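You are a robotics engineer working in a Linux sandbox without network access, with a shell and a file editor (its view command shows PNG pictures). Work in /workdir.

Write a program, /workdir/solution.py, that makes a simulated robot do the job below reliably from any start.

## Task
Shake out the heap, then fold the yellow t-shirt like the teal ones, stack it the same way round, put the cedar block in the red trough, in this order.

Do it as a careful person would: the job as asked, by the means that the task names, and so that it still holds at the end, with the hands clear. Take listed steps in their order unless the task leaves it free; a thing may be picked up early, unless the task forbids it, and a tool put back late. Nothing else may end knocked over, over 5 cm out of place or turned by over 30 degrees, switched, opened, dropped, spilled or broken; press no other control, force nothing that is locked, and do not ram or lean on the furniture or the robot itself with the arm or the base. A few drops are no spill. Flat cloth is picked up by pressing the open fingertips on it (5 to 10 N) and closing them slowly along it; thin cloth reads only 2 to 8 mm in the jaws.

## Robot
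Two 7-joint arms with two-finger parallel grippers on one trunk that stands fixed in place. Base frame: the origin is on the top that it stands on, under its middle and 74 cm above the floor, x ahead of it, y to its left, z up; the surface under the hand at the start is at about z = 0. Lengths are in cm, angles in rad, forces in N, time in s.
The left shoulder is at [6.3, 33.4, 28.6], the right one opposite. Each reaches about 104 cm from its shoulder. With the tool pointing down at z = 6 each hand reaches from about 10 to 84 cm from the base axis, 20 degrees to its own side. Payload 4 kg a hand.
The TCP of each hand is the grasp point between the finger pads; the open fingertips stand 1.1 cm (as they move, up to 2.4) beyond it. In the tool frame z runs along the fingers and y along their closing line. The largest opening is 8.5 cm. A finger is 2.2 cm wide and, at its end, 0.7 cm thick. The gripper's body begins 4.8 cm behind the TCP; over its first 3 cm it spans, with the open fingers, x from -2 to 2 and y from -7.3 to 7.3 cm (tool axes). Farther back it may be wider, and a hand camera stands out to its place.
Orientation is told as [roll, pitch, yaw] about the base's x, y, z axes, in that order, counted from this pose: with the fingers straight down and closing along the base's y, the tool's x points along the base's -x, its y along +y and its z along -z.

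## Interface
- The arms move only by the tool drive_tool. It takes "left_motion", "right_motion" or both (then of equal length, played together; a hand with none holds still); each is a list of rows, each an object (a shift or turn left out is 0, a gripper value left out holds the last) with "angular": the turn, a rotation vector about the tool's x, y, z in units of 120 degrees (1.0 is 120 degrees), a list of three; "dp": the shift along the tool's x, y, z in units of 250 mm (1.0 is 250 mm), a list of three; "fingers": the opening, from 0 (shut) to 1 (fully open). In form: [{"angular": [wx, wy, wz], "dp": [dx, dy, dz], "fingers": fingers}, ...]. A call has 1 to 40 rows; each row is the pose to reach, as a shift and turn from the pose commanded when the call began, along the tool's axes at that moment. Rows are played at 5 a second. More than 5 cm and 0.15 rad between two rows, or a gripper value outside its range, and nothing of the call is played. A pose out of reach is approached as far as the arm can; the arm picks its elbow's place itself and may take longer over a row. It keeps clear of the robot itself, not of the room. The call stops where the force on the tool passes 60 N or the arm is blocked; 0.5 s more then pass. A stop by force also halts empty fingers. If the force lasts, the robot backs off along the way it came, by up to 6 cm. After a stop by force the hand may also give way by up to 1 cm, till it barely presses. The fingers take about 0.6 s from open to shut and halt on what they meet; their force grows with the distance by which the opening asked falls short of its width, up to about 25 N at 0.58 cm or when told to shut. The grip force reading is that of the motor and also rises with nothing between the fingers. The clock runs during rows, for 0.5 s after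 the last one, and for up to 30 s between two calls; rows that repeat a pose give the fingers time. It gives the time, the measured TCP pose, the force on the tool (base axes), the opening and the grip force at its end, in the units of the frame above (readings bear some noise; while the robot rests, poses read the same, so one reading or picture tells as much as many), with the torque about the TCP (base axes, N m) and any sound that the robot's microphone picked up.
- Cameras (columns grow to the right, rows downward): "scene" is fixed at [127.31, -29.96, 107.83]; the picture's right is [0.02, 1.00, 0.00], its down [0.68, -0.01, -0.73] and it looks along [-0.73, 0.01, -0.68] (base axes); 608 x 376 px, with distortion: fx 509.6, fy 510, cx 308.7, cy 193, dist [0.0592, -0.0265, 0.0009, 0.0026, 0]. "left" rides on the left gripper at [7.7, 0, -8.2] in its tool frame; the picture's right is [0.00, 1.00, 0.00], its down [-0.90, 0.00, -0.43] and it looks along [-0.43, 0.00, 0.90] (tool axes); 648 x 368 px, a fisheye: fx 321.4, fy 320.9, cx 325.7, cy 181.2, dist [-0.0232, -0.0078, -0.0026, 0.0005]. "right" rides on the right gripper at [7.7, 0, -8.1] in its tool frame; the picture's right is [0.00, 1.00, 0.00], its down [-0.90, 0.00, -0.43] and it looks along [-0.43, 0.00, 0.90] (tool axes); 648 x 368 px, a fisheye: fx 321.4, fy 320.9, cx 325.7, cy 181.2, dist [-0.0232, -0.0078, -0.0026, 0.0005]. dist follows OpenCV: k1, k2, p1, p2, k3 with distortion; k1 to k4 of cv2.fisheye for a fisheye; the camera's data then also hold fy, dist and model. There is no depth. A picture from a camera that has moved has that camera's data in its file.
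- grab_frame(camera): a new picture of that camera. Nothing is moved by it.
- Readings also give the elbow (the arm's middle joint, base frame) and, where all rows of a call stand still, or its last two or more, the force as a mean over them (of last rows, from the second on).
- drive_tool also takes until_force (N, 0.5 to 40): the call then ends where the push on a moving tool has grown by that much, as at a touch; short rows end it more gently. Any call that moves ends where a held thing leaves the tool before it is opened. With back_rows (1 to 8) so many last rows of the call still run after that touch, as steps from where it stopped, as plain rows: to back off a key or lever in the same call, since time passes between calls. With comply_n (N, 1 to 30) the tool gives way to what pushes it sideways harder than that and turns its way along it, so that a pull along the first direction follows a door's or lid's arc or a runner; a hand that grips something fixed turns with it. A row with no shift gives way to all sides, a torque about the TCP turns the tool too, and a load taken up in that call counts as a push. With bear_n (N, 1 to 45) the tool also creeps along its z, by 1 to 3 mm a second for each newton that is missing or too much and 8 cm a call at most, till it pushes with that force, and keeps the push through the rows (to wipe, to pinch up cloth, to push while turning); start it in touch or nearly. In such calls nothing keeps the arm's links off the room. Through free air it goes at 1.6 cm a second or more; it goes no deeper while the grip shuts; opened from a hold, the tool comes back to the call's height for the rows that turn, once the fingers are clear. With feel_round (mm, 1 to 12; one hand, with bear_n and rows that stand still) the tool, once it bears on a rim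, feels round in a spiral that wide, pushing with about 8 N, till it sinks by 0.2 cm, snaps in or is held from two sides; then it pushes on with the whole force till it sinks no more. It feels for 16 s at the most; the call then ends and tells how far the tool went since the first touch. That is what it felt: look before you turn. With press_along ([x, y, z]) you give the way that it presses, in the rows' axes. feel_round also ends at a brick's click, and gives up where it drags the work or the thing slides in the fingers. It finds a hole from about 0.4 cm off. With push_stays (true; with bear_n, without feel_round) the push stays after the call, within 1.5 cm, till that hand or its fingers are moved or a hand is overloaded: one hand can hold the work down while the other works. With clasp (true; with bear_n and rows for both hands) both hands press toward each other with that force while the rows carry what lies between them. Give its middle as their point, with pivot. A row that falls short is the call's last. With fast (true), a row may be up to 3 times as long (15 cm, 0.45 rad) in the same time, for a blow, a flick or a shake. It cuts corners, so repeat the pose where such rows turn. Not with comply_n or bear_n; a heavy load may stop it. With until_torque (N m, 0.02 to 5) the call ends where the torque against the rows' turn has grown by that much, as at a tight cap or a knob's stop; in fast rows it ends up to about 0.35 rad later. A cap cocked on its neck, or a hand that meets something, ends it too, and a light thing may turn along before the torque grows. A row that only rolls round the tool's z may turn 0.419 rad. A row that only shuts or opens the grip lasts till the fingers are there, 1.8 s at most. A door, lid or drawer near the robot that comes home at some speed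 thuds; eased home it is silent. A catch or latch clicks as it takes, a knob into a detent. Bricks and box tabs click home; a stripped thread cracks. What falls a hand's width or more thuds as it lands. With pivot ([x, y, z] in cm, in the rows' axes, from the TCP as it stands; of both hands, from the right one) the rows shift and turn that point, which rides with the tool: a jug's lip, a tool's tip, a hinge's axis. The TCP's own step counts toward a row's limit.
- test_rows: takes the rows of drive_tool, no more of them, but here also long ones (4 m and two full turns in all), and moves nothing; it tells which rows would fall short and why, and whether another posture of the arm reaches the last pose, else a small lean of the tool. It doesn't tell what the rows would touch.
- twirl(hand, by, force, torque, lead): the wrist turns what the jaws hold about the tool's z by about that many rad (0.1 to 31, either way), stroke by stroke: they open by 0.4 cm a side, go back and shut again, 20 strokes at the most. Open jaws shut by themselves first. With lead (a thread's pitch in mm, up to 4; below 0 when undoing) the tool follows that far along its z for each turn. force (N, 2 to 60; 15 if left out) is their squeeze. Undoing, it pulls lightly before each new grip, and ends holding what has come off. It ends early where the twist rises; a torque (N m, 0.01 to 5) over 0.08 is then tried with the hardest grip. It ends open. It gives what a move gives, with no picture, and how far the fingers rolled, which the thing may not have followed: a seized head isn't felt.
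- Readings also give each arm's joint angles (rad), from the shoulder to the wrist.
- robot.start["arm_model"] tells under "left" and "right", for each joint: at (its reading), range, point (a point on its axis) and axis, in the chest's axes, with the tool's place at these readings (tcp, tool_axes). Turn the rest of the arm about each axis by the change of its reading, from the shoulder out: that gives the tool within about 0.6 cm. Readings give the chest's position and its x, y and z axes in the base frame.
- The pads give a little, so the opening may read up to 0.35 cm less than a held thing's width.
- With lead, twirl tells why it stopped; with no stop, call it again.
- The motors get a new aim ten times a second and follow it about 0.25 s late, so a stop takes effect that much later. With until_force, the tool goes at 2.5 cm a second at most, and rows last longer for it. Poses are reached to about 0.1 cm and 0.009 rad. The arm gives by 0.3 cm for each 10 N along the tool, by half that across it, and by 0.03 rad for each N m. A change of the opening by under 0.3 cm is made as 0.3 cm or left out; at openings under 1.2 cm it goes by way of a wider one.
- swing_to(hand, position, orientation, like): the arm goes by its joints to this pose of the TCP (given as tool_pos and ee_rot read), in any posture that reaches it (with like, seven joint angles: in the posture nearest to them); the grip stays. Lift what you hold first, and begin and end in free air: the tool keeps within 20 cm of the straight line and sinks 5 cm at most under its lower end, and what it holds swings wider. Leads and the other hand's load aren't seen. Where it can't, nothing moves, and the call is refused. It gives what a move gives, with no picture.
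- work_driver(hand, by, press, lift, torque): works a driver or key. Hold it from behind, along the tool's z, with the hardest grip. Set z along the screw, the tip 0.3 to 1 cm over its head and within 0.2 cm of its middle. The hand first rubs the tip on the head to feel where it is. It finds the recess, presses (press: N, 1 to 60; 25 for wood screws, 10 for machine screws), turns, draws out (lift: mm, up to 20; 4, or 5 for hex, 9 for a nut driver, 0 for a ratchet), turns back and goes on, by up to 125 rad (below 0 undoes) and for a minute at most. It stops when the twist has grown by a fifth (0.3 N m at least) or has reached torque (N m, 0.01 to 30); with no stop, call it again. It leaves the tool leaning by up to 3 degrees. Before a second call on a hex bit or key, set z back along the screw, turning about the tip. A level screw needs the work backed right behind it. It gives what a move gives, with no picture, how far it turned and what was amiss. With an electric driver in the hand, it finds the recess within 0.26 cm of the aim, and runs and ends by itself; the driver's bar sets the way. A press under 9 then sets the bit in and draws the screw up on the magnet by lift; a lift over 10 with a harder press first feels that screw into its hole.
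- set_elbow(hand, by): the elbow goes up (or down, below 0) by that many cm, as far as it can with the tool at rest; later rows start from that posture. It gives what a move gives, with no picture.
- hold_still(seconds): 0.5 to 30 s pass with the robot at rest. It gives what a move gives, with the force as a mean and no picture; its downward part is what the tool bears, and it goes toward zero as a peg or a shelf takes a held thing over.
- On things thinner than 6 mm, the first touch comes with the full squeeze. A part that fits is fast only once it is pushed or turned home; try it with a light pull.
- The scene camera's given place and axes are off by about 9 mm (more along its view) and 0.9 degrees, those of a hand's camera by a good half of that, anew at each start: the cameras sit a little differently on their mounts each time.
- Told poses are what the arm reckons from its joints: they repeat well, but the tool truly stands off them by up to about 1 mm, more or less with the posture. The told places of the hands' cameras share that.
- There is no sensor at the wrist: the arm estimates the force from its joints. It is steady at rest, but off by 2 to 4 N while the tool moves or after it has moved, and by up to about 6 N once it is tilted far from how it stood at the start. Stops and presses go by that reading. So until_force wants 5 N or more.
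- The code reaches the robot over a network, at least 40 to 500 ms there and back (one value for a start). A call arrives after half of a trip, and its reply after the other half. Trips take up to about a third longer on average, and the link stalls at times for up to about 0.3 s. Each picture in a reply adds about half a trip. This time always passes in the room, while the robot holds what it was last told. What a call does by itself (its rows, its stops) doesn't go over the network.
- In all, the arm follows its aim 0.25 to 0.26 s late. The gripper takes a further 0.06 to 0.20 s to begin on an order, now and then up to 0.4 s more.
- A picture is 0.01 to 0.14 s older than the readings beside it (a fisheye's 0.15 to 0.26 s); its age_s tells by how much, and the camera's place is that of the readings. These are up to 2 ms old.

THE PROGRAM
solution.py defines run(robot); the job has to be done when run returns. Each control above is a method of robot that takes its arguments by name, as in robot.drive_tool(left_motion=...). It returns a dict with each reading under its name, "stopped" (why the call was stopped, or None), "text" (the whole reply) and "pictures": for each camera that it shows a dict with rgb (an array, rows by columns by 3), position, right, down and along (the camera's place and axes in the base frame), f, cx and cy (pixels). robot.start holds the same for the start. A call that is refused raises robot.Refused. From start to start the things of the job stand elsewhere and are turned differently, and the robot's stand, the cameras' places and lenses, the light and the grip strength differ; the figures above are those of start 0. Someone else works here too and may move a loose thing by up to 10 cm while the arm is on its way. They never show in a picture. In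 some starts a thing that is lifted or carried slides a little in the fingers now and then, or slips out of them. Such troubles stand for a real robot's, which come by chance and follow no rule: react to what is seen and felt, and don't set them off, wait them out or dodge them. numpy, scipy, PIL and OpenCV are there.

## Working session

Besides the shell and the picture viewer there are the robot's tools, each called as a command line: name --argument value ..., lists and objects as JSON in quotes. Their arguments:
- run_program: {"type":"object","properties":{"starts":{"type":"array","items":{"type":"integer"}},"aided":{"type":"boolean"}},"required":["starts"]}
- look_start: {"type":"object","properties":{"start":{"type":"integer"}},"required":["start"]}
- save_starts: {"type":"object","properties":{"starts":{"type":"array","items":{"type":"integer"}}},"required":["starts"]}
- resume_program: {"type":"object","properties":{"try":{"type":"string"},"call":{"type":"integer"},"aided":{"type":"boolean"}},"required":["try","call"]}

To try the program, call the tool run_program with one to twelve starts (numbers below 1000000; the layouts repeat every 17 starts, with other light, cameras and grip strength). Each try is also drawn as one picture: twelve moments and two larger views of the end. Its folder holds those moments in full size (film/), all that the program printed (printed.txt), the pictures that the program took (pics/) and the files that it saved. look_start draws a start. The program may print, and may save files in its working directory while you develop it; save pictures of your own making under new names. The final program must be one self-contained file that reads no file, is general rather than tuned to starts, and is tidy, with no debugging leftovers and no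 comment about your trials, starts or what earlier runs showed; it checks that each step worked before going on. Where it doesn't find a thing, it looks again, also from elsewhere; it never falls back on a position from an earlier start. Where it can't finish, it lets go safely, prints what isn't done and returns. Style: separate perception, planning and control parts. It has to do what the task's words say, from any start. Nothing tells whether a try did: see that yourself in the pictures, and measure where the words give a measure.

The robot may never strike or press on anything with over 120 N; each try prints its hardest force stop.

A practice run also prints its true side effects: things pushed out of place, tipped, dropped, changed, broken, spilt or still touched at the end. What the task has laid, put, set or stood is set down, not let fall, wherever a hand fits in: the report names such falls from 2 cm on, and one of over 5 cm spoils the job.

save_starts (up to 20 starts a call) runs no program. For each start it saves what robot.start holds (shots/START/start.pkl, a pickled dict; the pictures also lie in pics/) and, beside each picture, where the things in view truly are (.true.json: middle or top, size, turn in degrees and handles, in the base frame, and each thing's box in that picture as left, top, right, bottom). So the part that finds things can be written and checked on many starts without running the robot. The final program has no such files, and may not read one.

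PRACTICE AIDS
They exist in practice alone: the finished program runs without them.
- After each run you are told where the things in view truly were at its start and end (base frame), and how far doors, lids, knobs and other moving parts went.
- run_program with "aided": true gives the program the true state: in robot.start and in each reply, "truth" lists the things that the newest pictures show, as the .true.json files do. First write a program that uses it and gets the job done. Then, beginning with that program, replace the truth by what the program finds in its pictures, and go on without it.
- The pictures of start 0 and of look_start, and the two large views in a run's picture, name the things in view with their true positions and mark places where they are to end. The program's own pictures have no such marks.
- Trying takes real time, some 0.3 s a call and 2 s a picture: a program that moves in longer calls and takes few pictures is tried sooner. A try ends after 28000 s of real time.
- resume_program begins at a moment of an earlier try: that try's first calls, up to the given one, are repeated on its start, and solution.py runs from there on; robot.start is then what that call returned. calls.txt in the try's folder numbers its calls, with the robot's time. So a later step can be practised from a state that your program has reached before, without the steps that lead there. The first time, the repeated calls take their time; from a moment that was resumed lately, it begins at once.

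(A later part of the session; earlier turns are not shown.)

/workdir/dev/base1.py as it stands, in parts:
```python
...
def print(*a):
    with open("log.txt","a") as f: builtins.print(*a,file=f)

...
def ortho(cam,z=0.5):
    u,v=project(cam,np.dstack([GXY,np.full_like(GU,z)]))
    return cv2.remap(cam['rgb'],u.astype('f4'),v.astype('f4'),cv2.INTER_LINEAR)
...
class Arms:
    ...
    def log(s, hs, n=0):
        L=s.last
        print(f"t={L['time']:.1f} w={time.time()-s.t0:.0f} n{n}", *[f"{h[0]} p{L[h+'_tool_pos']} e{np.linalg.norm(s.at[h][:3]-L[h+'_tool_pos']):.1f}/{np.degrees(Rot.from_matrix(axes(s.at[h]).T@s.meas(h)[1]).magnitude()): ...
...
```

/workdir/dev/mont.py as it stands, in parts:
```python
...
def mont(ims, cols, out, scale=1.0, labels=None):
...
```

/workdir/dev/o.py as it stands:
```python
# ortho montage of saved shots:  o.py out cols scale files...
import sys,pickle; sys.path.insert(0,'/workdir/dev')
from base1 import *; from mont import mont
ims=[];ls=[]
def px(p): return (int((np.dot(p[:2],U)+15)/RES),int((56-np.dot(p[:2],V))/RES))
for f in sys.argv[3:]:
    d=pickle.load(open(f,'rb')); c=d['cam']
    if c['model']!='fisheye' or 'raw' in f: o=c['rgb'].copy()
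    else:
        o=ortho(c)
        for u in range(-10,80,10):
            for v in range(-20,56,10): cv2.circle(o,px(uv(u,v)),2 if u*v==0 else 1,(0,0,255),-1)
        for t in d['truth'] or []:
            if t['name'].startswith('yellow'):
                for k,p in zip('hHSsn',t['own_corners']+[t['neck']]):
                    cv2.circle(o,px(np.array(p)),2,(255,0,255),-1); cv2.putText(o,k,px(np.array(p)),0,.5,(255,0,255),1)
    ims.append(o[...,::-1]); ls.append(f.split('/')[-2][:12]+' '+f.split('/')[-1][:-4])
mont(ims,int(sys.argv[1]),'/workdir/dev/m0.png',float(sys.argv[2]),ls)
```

run_program --starts '[0,1,2,4,6,8]' --aided true

```text
start 0: the program ran to its end; ended at 129 s after 64 calls; force stops 3, the hardest at 94 N; side effects: none; picture: runs/005_start0/film.png
truly, at the start (base frame, cm): yellow t-shirt middle [9.9, -18.3, 3.0], its own corners (two of the hem, then the upper outer ends) [[12.6, -13.1, 0.2], [17.9, -17.0, 0.2], [15.9, -23.7, 0.2], [6.3, -18.2, 0.1]], the middle of its top edge [13.7, -21.8, 3.8], 21% lying open; cedar block middle [54.4, -55.9, 1.2], turned 173.0 degrees; red trough top [46.8, -35.9, 0.4], turned -50.0 degrees; folded teal t-shirt middle [34.6, -46.7, 3.4], turned -49.0 degrees; folded teal t-shirt middle [34.6, -46.0, 1.4], turned -51.0 degrees; drawer tray middle [37.6, -43.7, 0.9], turned -50.0 degrees; orange napkin middle [69.7, -45.9, 1.8], its own corners [[69.0, -43.9, 0.1], [78.8, -40.4, 0.1], [62.8, -51.3, 4.0], [59.1, -54.5, 0.1]], 22% lying open
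truly, at the end (base frame, cm): yellow t-shirt middle [47.3, 2.3, 2.3], its own corners (two of the hem, then the upper outer ends) [[46.0, -8.8, 0.4], [53.2, 1.5, 0.7], [60.8, 6.3, 2.0], [42.3, -6.4, 3.5]], the middle of its top edge [47.8, 13.6, 0.7], 28% lying open; cedar block middle [54.4, -55.9, 1.2], turned 173.0 degrees; red trough top [46.8, -35.9, 0.4], turned -50.0 degrees

start 1: the program ran to its end; ended at 23 s after 9 calls; force stops 0; side effects: none; picture: runs/005_start1/film.png
truly, at the start (base frame, cm): yellow t-shirt middle [11.1, -18.0, 3.5], its own corners (two of the hem, then the upper outer ends) [[15.8, -10.2, 1.5], [9.0, -15.2, 0.2], [1.0, -17.8, 0.1], [20.2, -21.5, 0.4]], the middle of its top edge [7.9, -26.9, 0.4], 22% lying open; cedar block middle [55.5, -59.1, 1.2], turned 116.0 degrees; red trough top [44.3, -35.5, 0.4], turned -42.0 degrees; folded teal t-shirt middle [33.6, -48.0, 3.4], turned -41.0 degrees; folded teal t-shirt middle [33.6, -47.1, 1.4], turned -43.0 degrees; drawer tray middle [36.2, -44.5, 0.9], turned -42.0 degrees; orange napkin middle [69.7, -45.9, 1.8], its own corners [[69.0, -43.9, 0.1], [78.8, -40.4, 0.1], [62.8, -51.3, 4.0], [59.1, -54.5, 0.1]], 22% lying open
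truly, at the end (base frame, cm): yellow t-shirt middle [29.0, 9.1, 2.1], its own corners (two of the hem, then the upper outer ends) [[33.3, 11.2, 0.5], [28.3, 2.0, 0.1], [37.7, -1.3, 0.9], [36.9, 7.9, 0.1]], the middle of its top edge [37.5, 8.8, 1.0], 24% lying open; cedar block middle [55.5, -59.1, 1.2], turned 116.0 degrees; red trough top [44.3, -35.5, 0.4], turned -42.0 degrees
solution.py:169: RuntimeWarning: Mean of empty slice.
  return norm(P[np.linalg.norm(P-t,axis=1)<r].mean(0)-t)
  ret = um.true_divide(

start 2: the program ran to its end; ended at 56 s after 20 calls; force stops 0; side effects: none; picture: runs/005_start2/film.png
truly, at the start (base frame, cm): yellow t-shirt middle [9.9, -18.3, 3.0], its own corners (two of the hem, then the upper outer ends) [[12.6, -13.1, 0.2], [17.9, -17.0, 0.2], [15.9, -23.7, 0.2], [6.3, -18.2, 0.1]], the middle of its top edge [13.7, -21.8, 3.8], 21% lying open; cedar block middle [48.9, -64.8, 1.2], turned 130.0 degrees; red trough top [46.2, -36.3, 0.4], turned -49.0 degrees; folded teal t-shirt middle [34.1, -47.4, 3.4], turned -48.0 degrees; folded teal t-shirt middle [34.2, -46.7, 1.4], turned -50.0 degrees; drawer tray middle [37.1, -44.3, 0.9], turned -49.0 degrees; orange napkin middle [69.7, -45.9, 1.8], its own corners [[69.0, -43.9, 0.1], [78.8, -40.4, 0.1], [62.8, -51.3, 4.0], [59.1, -54.5, 0.1]], 22% lying open
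truly, at the end (base frame, cm): yellow t-shirt middle [31.7, 6.9, 1.7], its own corners (two of the hem, then the upper outer ends) [[35.0, 1.3, 4.1], [39.1, 3.2, 2.8], [43.5, -3.3, 1.1], [25.9, 15.6, 3.1]], the middle of its top edge [41.2, 12.6, 0.2], 36% lying open; cedar block middle [48.9, -64.8, 1.2], turned 130.0 degrees; red trough top [46.2, -36.3, 0.4], turned -49.0 degrees
solution.py:169: RuntimeWarning: Mean of empty slice.
  return norm(P[np.linalg.norm(P-t,axis=1)<r].mean(0)-t)
  ret = um.true_divide(

start 4: the program ran to its end; ended at 144 s after 64 calls; force stops 0; side effects: none; picture: runs/005_start4/film.png
truly, at the start (base frame, cm): yellow t-shirt middle [9.9, -18.3, 3.0], its own corners (two of the hem, then the upper outer ends) [[12.6, -13.1, 0.2], [17.9, -17.0, 0.2], [15.9, -23.7, 0.2], [6.3, -18.2, 0.1]], the middle of its top edge [13.7, -21.8, 3.8], 21% lying open; cedar block middle [53.6, -62.2, 1.2], turned 120.0 degrees; red trough top [43.8, -36.0, 0.4], turned -38.0 degrees; folded teal t-shirt middle [34.1, -49.1, 3.4], turned -37.0 degrees; folded teal t-shirt middle [33.8, -48.1, 1.4], turned -39.0 degrees; drawer tray middle [36.4, -45.5, 0.9], turned -38.0 degrees; orange napkin middle [69.7, -45.9, 1.8], its own corners [[69.0, -43.9, 0.1], [78.8, -40.4, 0.1], [62.8, -51.3, 4.0], [59.1, -54.5, 0.1]], 22% lying open
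truly, at the end (base frame, cm): yellow t-shirt middle [31.9, 8.7, 1.8], its own corners (two of the hem, then the upper outer ends) [[42.8, 2.0, 0.8], [39.0, 3.2, 0.4], [34.4, 4.4, 0.7], [35.1, 6.8, 4.7]], the middle of its top edge [22.2, 16.3, 0.5], 32% lying open; cedar block middle [53.6, -62.2, 1.2], turned 120.0 degrees; red trough top [43.8, -36.0, 0.4], turned -38.0 degrees

start 6: the program ran to its end; ended at 101 s after 47 calls; force stops 0; side effects: none; picture: runs/005_start6/film.png
truly, at the start (base frame, cm): yellow t-shirt middle [11.1, -18.0, 3.5], its own corners (two of the hem, then the upper outer ends) [[15.8, -10.2, 1.5], [9.0, -15.2, 0.2], [1.0, -17.8, 0.1], [20.2, -21.5, 0.4]], the middle of its top edge [7.9, -26.9, 0.4], 22% lying open; cedar block middle [52.7, -61.9, 1.2], turned 128.0 degrees; red trough top [45.0, -35.8, 0.4], turned -41.0 degrees; folded teal t-shirt middle [34.5, -48.4, 3.4], turned -40.0 degrees; folded teal t-shirt middle [34.4, -47.5, 1.4], turned -42.0 degrees; drawer tray middle [37.1, -44.9, 0.9], turned -41.0 degrees; orange napkin middle [69.7, -45.9, 1.8], its own corners [[69.0, -43.9, 0.1], [78.8, -40.4, 0.1], [62.8, -51.3, 4.0], [59.1, -54.5, 0.1]], 22% lying open
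truly, at the end (base frame, cm): yellow t-shirt middle [42.2, 5.8, 0.8], its own corners (two of the hem, then the upper outer ends) [[43.2, -13.0, 0.2], [21.7, 3.0, 0.2], [31.0, 18.3, 1.2], [61.1, -4.8, 1.3]], the middle of its top edge [40.9, 4.4, 0.6], 61% lying open; cedar block middle [52.7, -61.9, 1.2], turned 128.0 degrees; red trough top [45.0, -35.8, 0.4], turned -41.0 degrees

start 8: the program ran to its end; ended at 22 s after 9 calls; force stops 0; side effects: none; picture: runs/005_start8/film.png
truly, at the start (base frame, cm): yellow t-shirt middle [11.1, -18.0, 3.5], its own corners (two of the hem, then the upper outer ends) [[15.8, -10.2, 1.5], [9.0, -15.2, 0.2], [1.0, -17.8, 0.1], [20.2, -21.5, 0.4]], the middle of its top edge [7.9, -26.9, 0.4], 22% lying open; cedar block middle [48.7, -59.4, 1.2], turned 110.0 degrees; red trough top [45.5, -36.9, 0.4], turned -42.0 degrees; folded teal t-shirt middle [34.8, -49.3, 3.4], turned -41.0 degrees; folded teal t-shirt middle [34.7, -48.5, 1.4], turned -43.0 degrees; drawer tray middle [37.4, -45.9, 0.9], turned -42.0 degrees; orange napkin middle [69.7, -45.9, 1.8], its own corners [[69.0, -43.9, 0.1], [78.8, -40.4, 0.1], [62.8, -51.3, 4.0], [59.1, -54.5, 0.1]], 22% lying open
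truly, at the end (base frame, cm): yellow t-shirt middle [30.2, 9.1, 2.2], its own corners (two of the hem, then the upper outer ends) [[30.5, 6.0, 0.1], [29.6, 1.0, 1.1], [36.0, -2.7, 0.1], [38.2, 11.1, 0.1]], the middle of its top edge [40.2, 11.5, 2.5], 26% lying open; cedar block middle [48.7, -59.4, 1.2], turned 110.0 degrees; red trough top [45.5, -36.9, 0.4], turned -42.0 degrees
solution.py:169: RuntimeWarning: Mean of empty slice.
  return norm(P[np.linalg.norm(P-t,axis=1)<r].mean(0)-t)
  ret = um.true_divide(
```

```bash
cd /workdir; for d in runs/005*; do echo $d; stat -c '%w %y' $d/log.txt; grep -E "^[A-Z]|stretched|test|\['" $d/log.txt | cut -c1-420; tail -2 $d/log.txt | cut -c1-150; done;  python3 dev/o.py 6 .5 runs/005*/s*right*.pkl
```

```text
runs/005_start0
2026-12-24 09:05:58.819426424 +0000 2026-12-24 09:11:34.730653663 +0000
t=16.1 w=71 n9 l p[51.11, -11.59, 57.7] e2.2/0 f[-1.7, 1.6, 0.6] o0.38 g8.3  ['left hand out of reach, approached as far as the arm can: row 1 (row 1: joint 4 at its end (1 is at the shoulder); short by 2.9 cm and 0.0 rad)']
ONE [np.int64(1765), np.int64(2998)]
t=37.5 w=155 n14 l p[40.11, 2.79, 23.63] e36.5/31 f[-0.6, 1.8, -0.5] o0.58 g4.3  ['left hand out of reach, approached as far as the arm can: row 6 (row 6: joint 1 at its end (1 is at the shoulder); short by 4.3 cm and 0.0 rad)']
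t=38.4 w=159 n12 l p[40.94, 1.96, 25.68] e34.1/28 f[-0.6, 1.9, -1.7] o0.58 g4.7  ['left hand out of reach, approached as far as the arm can: row 1 (row 1: joint 1 at its end (1 is at the shoulder); short by 7.9 cm and 0.087 rad)']
t=39.3 w=165 n20 l p[41.18, 1.86, 25.94] e29.7/8 f[-2.0, -0.5, -2.0] o0.58 g4.7  ['left hand out of reach, approached as far as the arm can: row 1 (row 1: joint 1 at its end (1 is at the shoulder); short by 3.7 cm and 0.035 rad)']
ONE [np.int64(482), np.int64(1688)]
t=53.6 w=211 n17 l p[46.39, 3.46, 11.2] e47.1/55 f[-1.5, 0.1, -0.8] o0.38 g24.5  ['left hand out of reach, approached as far as the arm can: row 3 (row 3: joint 1 at its end (1 is at the shoulder); short by 4.0 cm and 0.0 rad)']
t=54.5 w=216 n12 l p[46.85, 2.86, 13.53] e44.7/52 f[-1.9, 0.2, 1.0] o0.38 g24.5  ['left hand out of reach, approached as far as the arm can: row 1 (row 1: joint 1 at its end (1 is at the shoulder); short by 10.6 cm and 0.209 rad)']
t=55.5 w=222 n22 l p[47.06, 2.69, 13.93] e26.4/44 f[-1.8, -0.1, -0.3] o0.38 g25.1  ['left hand out of reach, approached as far as the arm can: row 1 (row 1: joint 1 at its end (1 is at the shoulder); short by 3.6 cm and 0.087 rad)']
ONE [np.int64(933), np.int64(1681)]
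t=72.1 w=264 n15 l p[51.16, 3.88, 14.02] e44.4/44 f[-1.8, 1.3, 1.8] o0.45 g24.7  ['left hand out of reach, approached as far as the arm can: row 3 (row 3: joint 1 at its end (1 is at the shoulder); short by 1.1 cm and 0.017 rad)']
t=73.6 w=273 n12 l p[51.2, 2.89, 17.56] e40.8/41 f[-0.7, 1.0, 0.0] o0.45 g24.7  ['left hand out of reach, approached as far as the arm can: row 1 (row 1: joint 1 at its end (1 is at the shoulder); short by 8.6 cm and 0.14 rad)']
t=74.5 w=279 n21 l p[51.4, 2.71, 17.84] e31.5/31 f[-2.7, 1.7, 1.1] o0.45 g24.5  ['left hand out of reach, approached as far as the arm can: row 1 (row 1: joint 1 at its end (1 is at the shoulder); short by 3.6 cm and 0.07 rad)']
ONE [np.int64(787), np.int64(1994)]
t=88.4 w=298 n1 l p[59.61, 6.13, 11.75] e0.8/1 f[-2.0, -0.7, 2.9] o4.0 g0.3 stopped in row 1 (left hand): the force on the tool passed its limit at 60 N (the readings are from after the stop); the commanded pose is now the measured one ['stops so far: 1, the hardest at 60 N', 'stopped in row 1 (left hand): the force on the tool passed its limit at 60 N (the readings are from after the stop); the commanded pose is now
t=89.5 w=301 n4 l p[60.02, 5.98, 11.35] e8.4/6 f[-1.9, 1.9, 3.3] o4.0 g0.1 stopped in row 3 (left hand): the force on the tool passed its limit at 94 N (the readings are from after the stop); the commanded pose is now the measured one ['stops so far: 2, the hardest at 94 N', 'stopped in row 3 (left hand): the force on the tool passed its limit at 94 N (the readings are from after the stop); the commanded pose is now 
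t=91.9 w=304 n9 l p[60.04, 5.94, 10.46] e0.9/1 f[-1.9, 0.4, -0.9] o0.0 g20.5  ['stops so far: 2, the hardest at 94 N']
t=95.2 w=306 n13 l p[50.09, -10.51, 56.03] e0.2/0 f[-2.0, 0.2, 0.4] o0.0 g20.3  ['stops so far: 2, the hardest at 94 N']
t=97.3 w=308 n9 l p[51.1, -11.47, 57.83] e2.2/0 f[-0.9, 1.2, 1.8] o0.0 g19.9  ['left hand out of reach, approached as far as the arm can: row 1 (row 1: joint 4 at its end (1 is at the shoulder); short by 2.8 cm and 0.0 rad)', 'stops so far: 2, the hardest at 94 N']
t=102.0 w=312 n17 l p[25.46, 14.29, 4.05] e0.2/0 f[-0.9, 1.2, 1.4] o0.0 g20.5  ['stops so far: 2, the hardest at 94 N']
t=103.9 w=313 n5 l p[25.47, 14.25, 18.01] e0.1/0 f[-0.7, 0.8, -1.1] o4.54 g0.0  ['stops so far: 2, the hardest at 94 N']
t=105.9 w=315 n5 l p[29.88, 41.86, 32.07] e0.2/0 f[-0.1, -0.9, -0.3] o4.54 g0.1 r p[35.48, -4.02, 45.77] e0.1/0 f[-0.4, -0.1, 0.2] o8.51 g0.1  ['stops so far: 2, the hardest at 94 N']
ONE [np.int64(696), np.int64(1796)]
t=109.9 w=319 n8 l p[59.71, 6.2, 21.85] e0.2/0 f[-0.5, 0.4, 1.0] o4.06 g0.0 r p[47.94, -40.03, 31.91] e0.1/0 f[1.2, 0.0, 1.6] o8.51 g0.0  ['stops so far: 2, the hardest at 94 N']
t=111.0 w=320 n1 l p[59.75, 5.99, 11.6] e0.6/1 f[-2.8, -0.6, 8.8] o4.13 g1.0  ['stops so far: 2, the hardest at 94 N']
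t=112.1 w=322 n4 l p[60.06, 5.82, 11.39] e8.5/6 f[-1.3, -0.2, 1.9] o4.06 g0.1 stopped in row 3 (left hand): the force on the tool passed its limit at 85 N (the readings are from after the stop); the commanded pose is now the measured one ['stops so far: 3, the hardest at 94 N', 'stopped in row 3 (left hand): the force on the tool passed its limit at 85 N (the readings are from after the stop); the commanded pose is n
t=114.5 w=324 n9 l p[60.12, 5.89, 10.53] e0.9/1 f[0.2, 1.8, 1.3] o0.0 g19.3  ['stops so far: 3, the hardest at 94 N']
t=117.8 w=326 n13 l p[50.04, -10.51, 56.02] e0.2/0 f[-1.6, -0.1, 1.8] o0.0 g19.0  ['stops so far: 3, the hardest at 94 N']
t=119.5 w=328 n9 l p[51.08, -11.47, 57.77] e2.2/0 f[-0.5, 0.9, 2.5] o0.0 g18.9  ['left hand out of reach, approached as far as the arm can: row 1 (row 1: joint 4 at its end (1 is at the shoulder); short by 2.9 cm and 0.0 rad)', 'stops so far: 3, the hardest at 94 N']
t=124.2 w=334 n17 l p[25.48, 14.32, 4.0] e0.2/0 f[-0.6, -0.6, 1.6] o0.0 g18.4  ['stops so far: 3, the hardest at 94 N']
t=126.2 w=335 n5 l p[25.52, 14.06, 17.97] e0.1/0 f[-2.1, 0.1, -0.4] o4.48 g0.0  ['stops so far: 3, the hardest at 94 N']
t=129.1 w=338 n5 l p[29.88, 41.9, 32.06] e0.2/0 f[-1.7, 0.1, 0.1] o4.45 g0.0 r p[35.42, -4.08, 45.78] e0.1/0 f[-1.1, -0.8, 2.5] o8.51 g0.0  ['stops so far: 3, the hardest at 94 N']
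t=129.1 w=338 n5 l p[29.88, 41.9, 32.06] e0.2/0 f[-1.7, 0.1, 0.1] o4.45 g0.0 r p[35.42, -4.08, 45.78] e0.1/0 f[-1.1, -0.8, 2.5] o8.51 g0.0  ['stops so
  TRUTH 12 it5 [[46.0, -8.8, 0.4], [53.2, 1.5, 0.7], [60.8, 6.3, 2.0], [42.3, -6.4, 3.5]] [47.8, 13.6, 0.7] 0.28 6.6
runs/005_start1
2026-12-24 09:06:00.362981190 +0000 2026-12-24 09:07:43.863321177 +0000
t=12.3 w=54 n9 l p[51.11, -11.52, 57.72] e2.1/0 f[-2.3, 1.7, 1.9] o0.47 g19.8  ['left hand out of reach, approached as far as the arm can: row 1 (row 1: joint 4 at its end (1 is at the shoulder); short by 2.8 cm and 0.0 rad)']
ONE [np.int64(0), np.int64(213)]
Traceback (most recent call last):
ValueError: cannot convert float NaN to integer
ValueError: cannot convert float NaN to integer

runs/005_start2
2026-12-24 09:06:03.439879635 +0000 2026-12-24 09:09:43.174629373 +0000
t=18.2 w=92 n9 l p[51.08, -11.52, 57.84] e2.2/0 f[1.1, -2.9, 0.3] o0.36 g6.3  ['left hand out of reach, approached as far as the arm can: row 1 (row 1: joint 4 at its end (1 is at the shoulder); short by 2.8 cm and 0.0 rad)']
ONE [np.int64(2969), np.int64(1451)]
t=46.0 w=189 n9 l p[51.1, -11.61, 57.52] e2.0/0 f[1.2, -2.1, 1.7] o0.64 g7.3  ['left hand out of reach, approached as far as the arm can: row 1 (row 1: joint 4 at its end (1 is at the shoulder); short by 3.0 cm and 0.0 rad)']
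SLEEVES
Traceback (most recent call last):
ValueError: cannot convert float NaN to integer
ValueError: cannot convert float NaN to integer

runs/005_start4
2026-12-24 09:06:03.166639253 +0000 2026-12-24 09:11:42.890847973 +0000
t=18.2 w=87 n9 l p[51.12, -11.56, 57.9] e2.3/1 f[-0.9, -0.7, 2.8] o0.27 g8.7  ['left hand out of reach, approached as far as the arm can: row 1 (row 1: joint 4 at its end (1 is at the shoulder); short by 2.7 cm and 0.0 rad)']
ONE [np.int64(2591), np.int64(3044)]
t=47.5 w=199 n9 l p[51.0, -11.74, 57.67] e2.2/0 f[-2.7, -0.4, 2.5] o0.66 g27.3  ['left hand out of reach, approached as far as the arm can: row 1 (row 1: joint 4 at its end (1 is at the shoulder); short by 2.9 cm and 0.0 rad)']
ONE [np.int64(3456), np.int64(3467)]
t=67.6 w=243 n3 l p[34.71, 5.64, 8.26] e5.4/0 f[0.6, -1.2, 2.8] o4.02 g0.0  ['left hand out of reach, approached as far as the arm can: row 1 (row 1: joint 1 at its end (1 is at the shoulder); short by 0.6 cm and 0.0 rad)']
t=72.1 w=251 n14 l p[36.97, 3.55, 16.81] e43.7/48 f[0.6, -1.8, -0.2] o0.0 g22.5  ['left hand out of reach, approached as far as the arm can: row 3 (row 3: joint 1 at its end (1 is at the shoulder); short by 3.2 cm and 0.0 rad)']
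t=74.0 w=252 n12 l p[40.78, -0.43, 27.59] e31.6/36 f[-1.1, -1.7, 0.1] o0.0 g22.9  ['left hand out of reach, approached as far as the arm can: row 2 (row 2: joint 1 at its end (1 is at the shoulder); short by 12.2 cm and 0.209 rad)']
t=75.6 w=254 n19 l p[41.05, -0.57, 27.85] e32.1/30 f[-1.3, -0.2, 0.9] o0.0 g22.7  ['left hand out of reach, approached as far as the arm can: row 1 (row 1: joint 1 at its end (1 is at the shoulder); short by 3.9 cm and 0.087 rad)']
ONE [np.int64(3451), np.int64(3468)]
t=87.8 w=265 n3 l p[34.73, 5.56, 7.38] e4.5/1 f[1.1, -1.2, 1.2] o4.06 g0.0  ['left hand out of reach, approached as far as the arm can: row 2 (row 2: joint 1 at its end (1 is at the shoulder); short by 3.1 cm and 0.0 rad)']
t=93.0 w=279 n15 l p[37.42, 2.9, 19.56] e40.9/49 f[0.8, -0.8, -0.5] o0.0 g24.8  ['left hand out of reach, approached as far as the arm can: row 4 (row 4: joint 1 at its end (1 is at the shoulder); short by 4.4 cm and 0.0 rad)']
t=94.3 w=281 n12 l p[40.1, 0.33, 26.72] e32.8/40 f[0.9, 0.4, 0.4] o0.0 g25.3  ['left hand out of reach, approached as far as the arm can: row 1 (row 1: joint 1 at its end (1 is at the shoulder); short by 3.4 cm and 0.07 rad)']
t=96.0 w=283 n20 l p[40.44, 0.18, 27.02] e30.8/33 f[0.7, -0.8, 0.0] o0.0 g25.1  ['left hand out of reach, approached as far as the arm can: row 1 (row 1: joint 1 at its end (1 is at the shoulder); short by 3.4 cm and 0.087 rad)']
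ONE [np.int64(3452), np.int64(3481)]
t=109.5 w=295 n3 l p[34.7, 5.79, 7.62] e4.7/1 f[-0.9, -2.3, 1.4] o3.98 g0.1  ['left hand out of reach, approached as far as the arm can: row 2 (row 2: joint 1 at its end (1 is at the shoulder); short by 3.5 cm and 0.0 rad)']
t=113.9 w=306 n14 l p[37.22, 3.22, 17.52] e42.9/48 f[1.2, -2.3, 0.3] o0.0 g23.9  ['left hand out of reach, approached as far as the arm can: row 3 (row 3: joint 1 at its end (1 is at the shoulder); short by 2.1 cm and 0.0 rad)']
t=116.2 w=309 n12 l p[40.31, 0.21, 26.07] e33.3/38 f[0.7, -1.2, -0.5] o0.0 g23.6  ['left hand out of reach, approached as far as the arm can: row 1 (row 1: joint 1 at its end (1 is at the shoulder); short by 2.4 cm and 0.035 rad)']
t=117.9 w=311 n20 l p[40.65, -0.05, 26.43] e30.6/31 f[0.2, -1.5, 0.9] o0.0 g23.5  ['left hand out of reach, approached as far as the arm can: row 1 (row 1: joint 1 at its end (1 is at the shoulder); short by 3.3 cm and 0.07 rad)']
ONE [np.int64(3319), np.int64(3471)]
t=129.2 w=320 n3 l p[35.14, 5.5, 7.65] e4.7/1 f[2.2, -2.0, 2.6] o4.06 g0.0  ['left hand out of reach, approached as far as the arm can: row 2 (row 2: joint 1 at its end (1 is at the shoulder); short by 3.5 cm and 0.017 rad)']
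t=133.8 w=333 n13 l p[37.4, 3.19, 17.65] e42.7/33 f[0.3, -0.9, -0.5] o0.0 g22.1  ['left hand out of reach, approached as far as the arm can: row 3 (row 3: joint 1 at its end (1 is at the shoulder); short by 2.2 cm and 0.0 rad)']
t=135.2 w=334 n12 l p[40.46, 0.15, 26.15] e33.2/26 f[0.3, -0.9, 1.3] o0.0 g22.2  ['left hand out of reach, approached as far as the arm can: row 1 (row 1: joint 1 at its end (1 is at the shoulder); short by 2.4 cm and 0.017 rad)']
t=136.9 w=337 n20 l p[40.76, 0.02, 26.4] e30.6/14 f[-0.4, -0.5, 1.5] o0.0 g22.4  ['left hand out of reach, approached as far as the arm can: row 1 (row 1: joint 1 at its end (1 is at the shoulder); short by 3.4 cm and 0.035 rad)']
t=142.6 w=341 n5 l p[30.14, 41.73, 32.05] e0.3/0 f[1.3, -2.1, 0.9] o4.49 g0.0 r p[35.32, -4.21, 45.73] e0.2/0 f[0.9, -0.3, 0.1] o8.5 g0.0  
  TRUTH 12 it5 [[42.8, 2.0, 0.8], [39.0, 3.2, 0.4], [34.4, 4.4, 0.7], [35.1, 6.8, 4.7]] [22.2, 16.3, 0.5] 0.32 6.0
runs/005_start6
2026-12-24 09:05:59.979781947 +0000 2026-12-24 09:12:45.429922514 +0000
t=12.6 w=50 n9 l p[51.15, -11.61, 57.77] e2.2/0 f[-0.1, 1.3, 0.0] o0.44 g25.4  ['left hand out of reach, approached as far as the arm can: row 1 (row 1: joint 4 at its end (1 is at the shoulder); short by 2.8 cm and 0.0 rad)']
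ONE [np.int64(1026), np.int64(1664)]
t=40.0 w=160 n9 l p[51.17, -11.53, 57.53] e2.0/0 f[2.2, 1.3, 0.0] o0.37 g11.1  ['left hand out of reach, approached as far as the arm can: row 1 (row 1: joint 4 at its end (1 is at the shoulder); short by 3.0 cm and 0.0 rad)']
SLEEVES
stretched 41.649474186356784
SHOULDERS
t=101.1 w=407 n6 l p[29.99, 42.0, 31.98] e0.0/0 f[1.1, -1.4, 2.7] o4.49 g0.0 r p[35.49, -3.96, 45.71] e0.2/0 f[-1.7, 1.7, 1.3] o8.49 g0.0  
  TRUTH 8 it3 [[43.2, -13.0, 0.2], [21.7, 3.0, 0.2], [31.0, 18.3, 1.2], [61.1, -4.8, 1.3]] [40.9, 4.4, 0.6] 0.61 4.5
runs/005_start8
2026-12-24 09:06:00.289452890 +0000 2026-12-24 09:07:38.196576409 +0000
t=12.7 w=55 n9 l p[51.14, -11.51, 57.7] e2.1/0 f[-2.2, 0.4, 0.0] o0.36 g36.4  ['left hand out of reach, approached as far as the arm can: row 1 (row 1: joint 4 at its end (1 is at the shoulder); short by 2.9 cm and 0.0 rad)']
ONE [np.int64(759), np.int64(0)]
Traceback (most recent call last):
ValueError: cannot convert float NaN to integer
ValueError: cannot convert float NaN to integer
```

View /workdir/dev/m0.png

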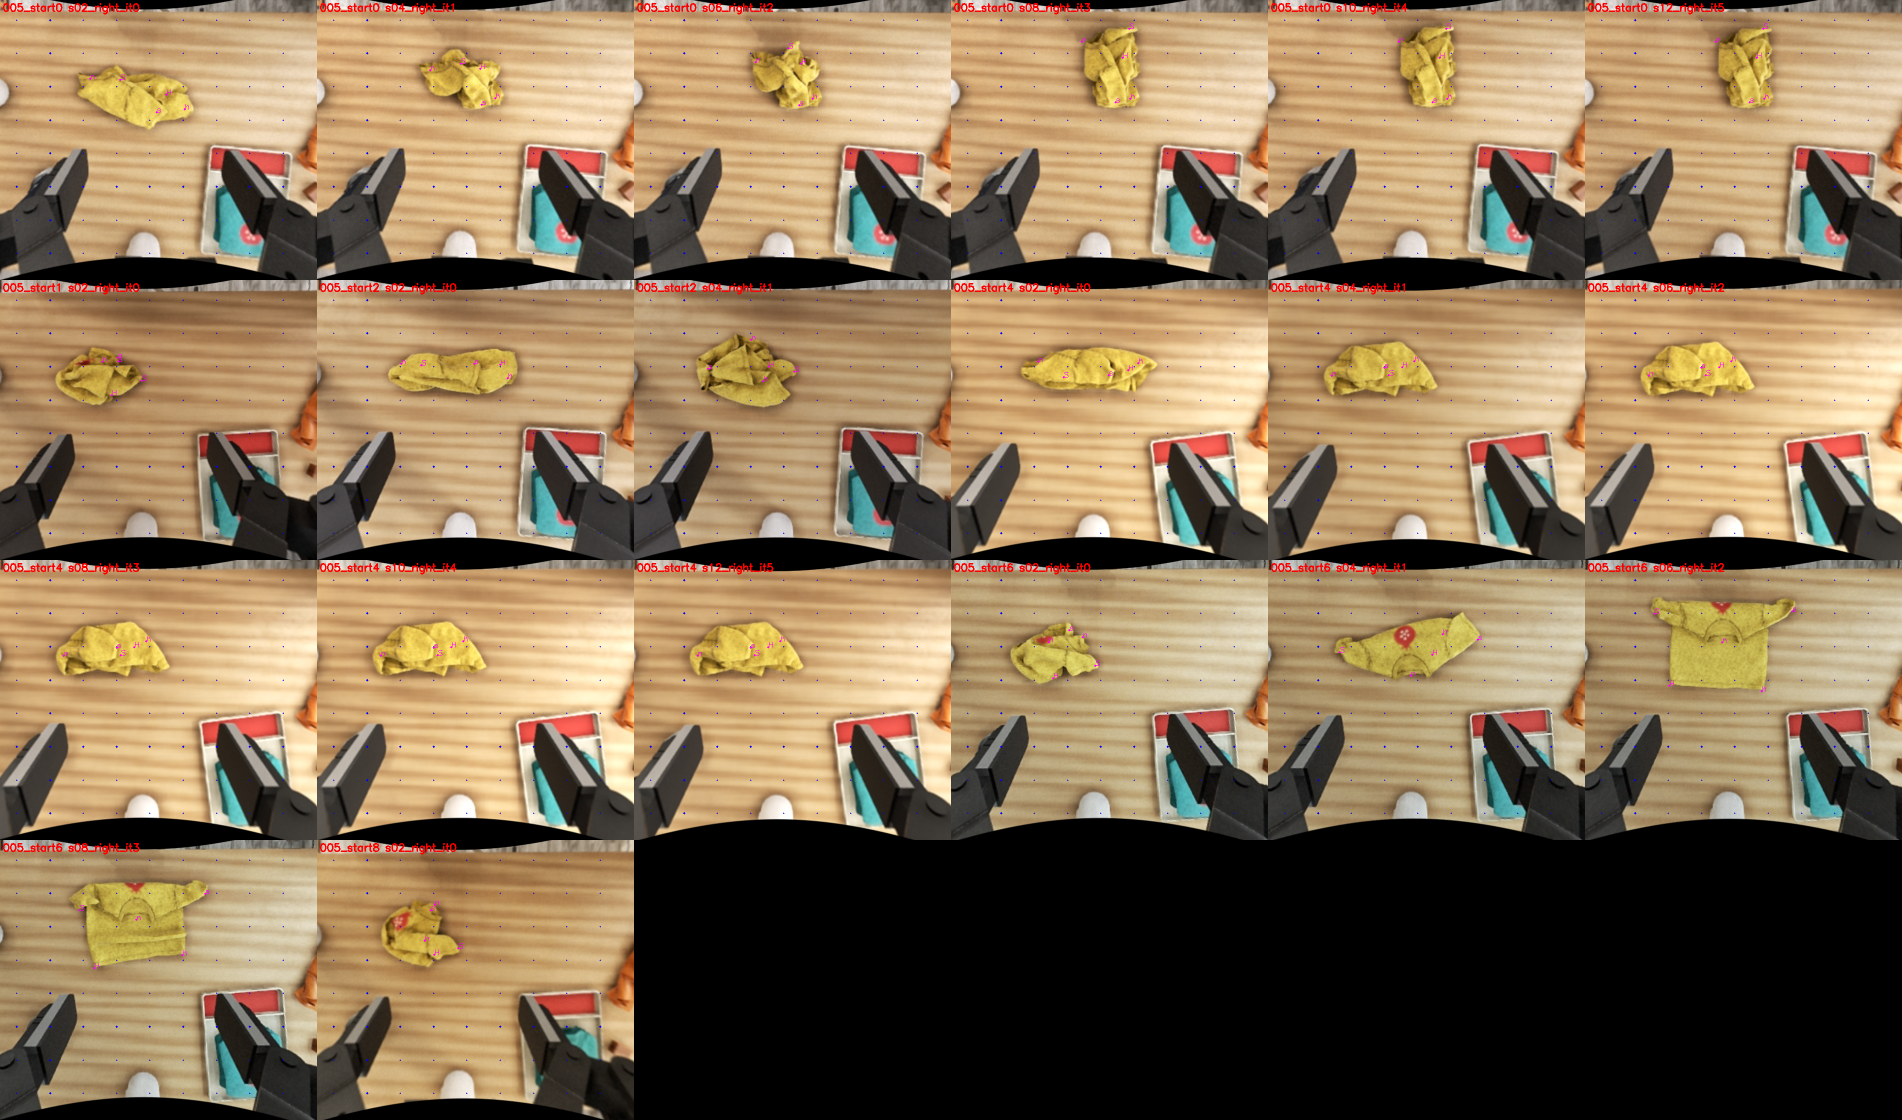

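```bash
cd /workdir; cat > dev/col.py <<'E'
import sys,pickle,glob; sys.path.insert(0,'dev')
from base1 import *; from mont import mont
import builtins; print=builtins.print
ims=[]
for f in ['005_start0/s02','005_start1/s02','005_start2/s04','005_start4/s04','005_start6/s06','005_start8/s02']:
    c=pickle.load(open(glob.glob('runs/'+f+'*')[0],'rb'))['cam']
    o=ortho(c)[40:330,100:500]; L=np.log(cv2.GaussianBlur(o.astype('f4'),(0,0),.8)+4)
    a=L[...,1]-L[...,0]; b=L[...,1]-L[...,2]
    H=np.histogram2d(b.ravel(),a.ravel(),bins=(290,400),range=((0,1.45),(-.6,.2)))[0]
    ims.append(cv2.applyColorMap((np.log1p(H)*40).clip(0,255).astype('u1'),cv2.COLORMAP_JET))
    F=a+.3*b; F-=np.median(F)
    print(f,np.median(a),np.median(b),np.percentile(F,[1,25,75,95,99]).round(2))
    ims.append(cv2.applyColorMap(((F+.1)*500).clip(0,255).astype('u1'),cv2.COLORMAP_JET))
mont(ims,4,'dev/m0.png',.9)
E
python3 dev/col.py; grep -n "" runs/005_start6/calls.txt | sed -n 30,37p; grep -B12 -A3 stretched runs/005_start6/log.txt | cut -c1-250 | tail -8
```

```text
005_start0/s02 -0.17797542 0.32622457 [-0.43 -0.03  0.02  0.18  0.19]
005_start1/s02 -0.25502253 0.37858343 [-0.79 -0.03  0.03  0.19  0.23]
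005_start2/s04 -0.21185875 0.33934736 [-0.4  -0.03  0.03  0.19  0.21]
005_start4/s04 -0.19904375 0.36263347 [-0.09 -0.03  0.03  0.2   0.21]
005_start6/s06 -0.122546434 0.33966804 [-0.85 -0.04  0.15  0.18  0.19]
005_start8/s02 -0.24824739 0.45045257 [-0.75 -0.03  0.03  0.18  0.22]
30:30 66.9 s grab_frame
31:31 70.6 s drive_tool
32:32 72.6 s drive_tool
33:33 75.3 s drive_tool
34:34 75.5 s grab_frame
35:35 75.7 s test_rows
36:36 78.0 s drive_tool
37:37 79.6 s drive_tool
t=55.2 w=203 n3 l p[26.08, 14.72, 2.94] e0.0/0 f[1.9, 1.3, -0.3] o4.05 g0.1 r p[55.98, -9.8, 2.7] e0.2/0 f[-2.3, 0.0, 0.9] o4.05 g0.0  
t=57.6 w=218 n9 l p[26.2, 14.62, 2.84] e0.2/0 f[2.1, -1.5, 7.4] o0.39 g41.1 r p[55.99, -9.62, 2.65] e0.2/0 f[-2.2, 3.3, 6.6] o0.32 g30.5  
t=61.2 w=236 n11 l p[19.67, 8.92, 42.82] e0.3/0 f[2.2, -0.4, -0.3] o0.37 g41.3 r p[46.94, -18.59, 42.61] e0.4/0 f[-0.5, 0.7, 1.4] o0.32 g30.3  
t=62.9 w=246 n9 l p[18.65, 10.0, 42.83] e7.1/0 f[5.1, -3.3, -0.6] o0.37 g40.4 r p[47.94, -19.61, 42.68] e7.2/1 f[-4.9, 2.3, 0.7] o0.32 g30.2 stopped in row 3 (right hand): the force on the tool changed by as much as was asked; the commanded pose now 
stretched 41.649474186356784
t=63.7 w=250 n1 l p[19.12, 9.14, 43.04] e0.1/0 f[-0.7, 0.6, 0.6] o0.37 g41.1 r p[47.33, -19.06, 42.96] e0.1/1 f[-2.5, 0.1, 0.2] o0.32 g29.8  
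t=66.8 w=268 n9 l p[19.17, 9.12, 43.01] e0.1/0 f[2.4, -0.9, 0.4] o0.37 g40.9 r p[47.26, -19.02, 43.11] e0.1/0 f[-1.4, 1.4, 1.0] o0.32 g30.8  
  TRUTH 5 hang2 [[48.1, -5.3, 15.9], [27.5, 11.0, 16.1], [19.3, 8.2, 40.3], [47.8, -18.6, 41.0]] [28.1, -9.4, 35.2] 0.44 42.8
```

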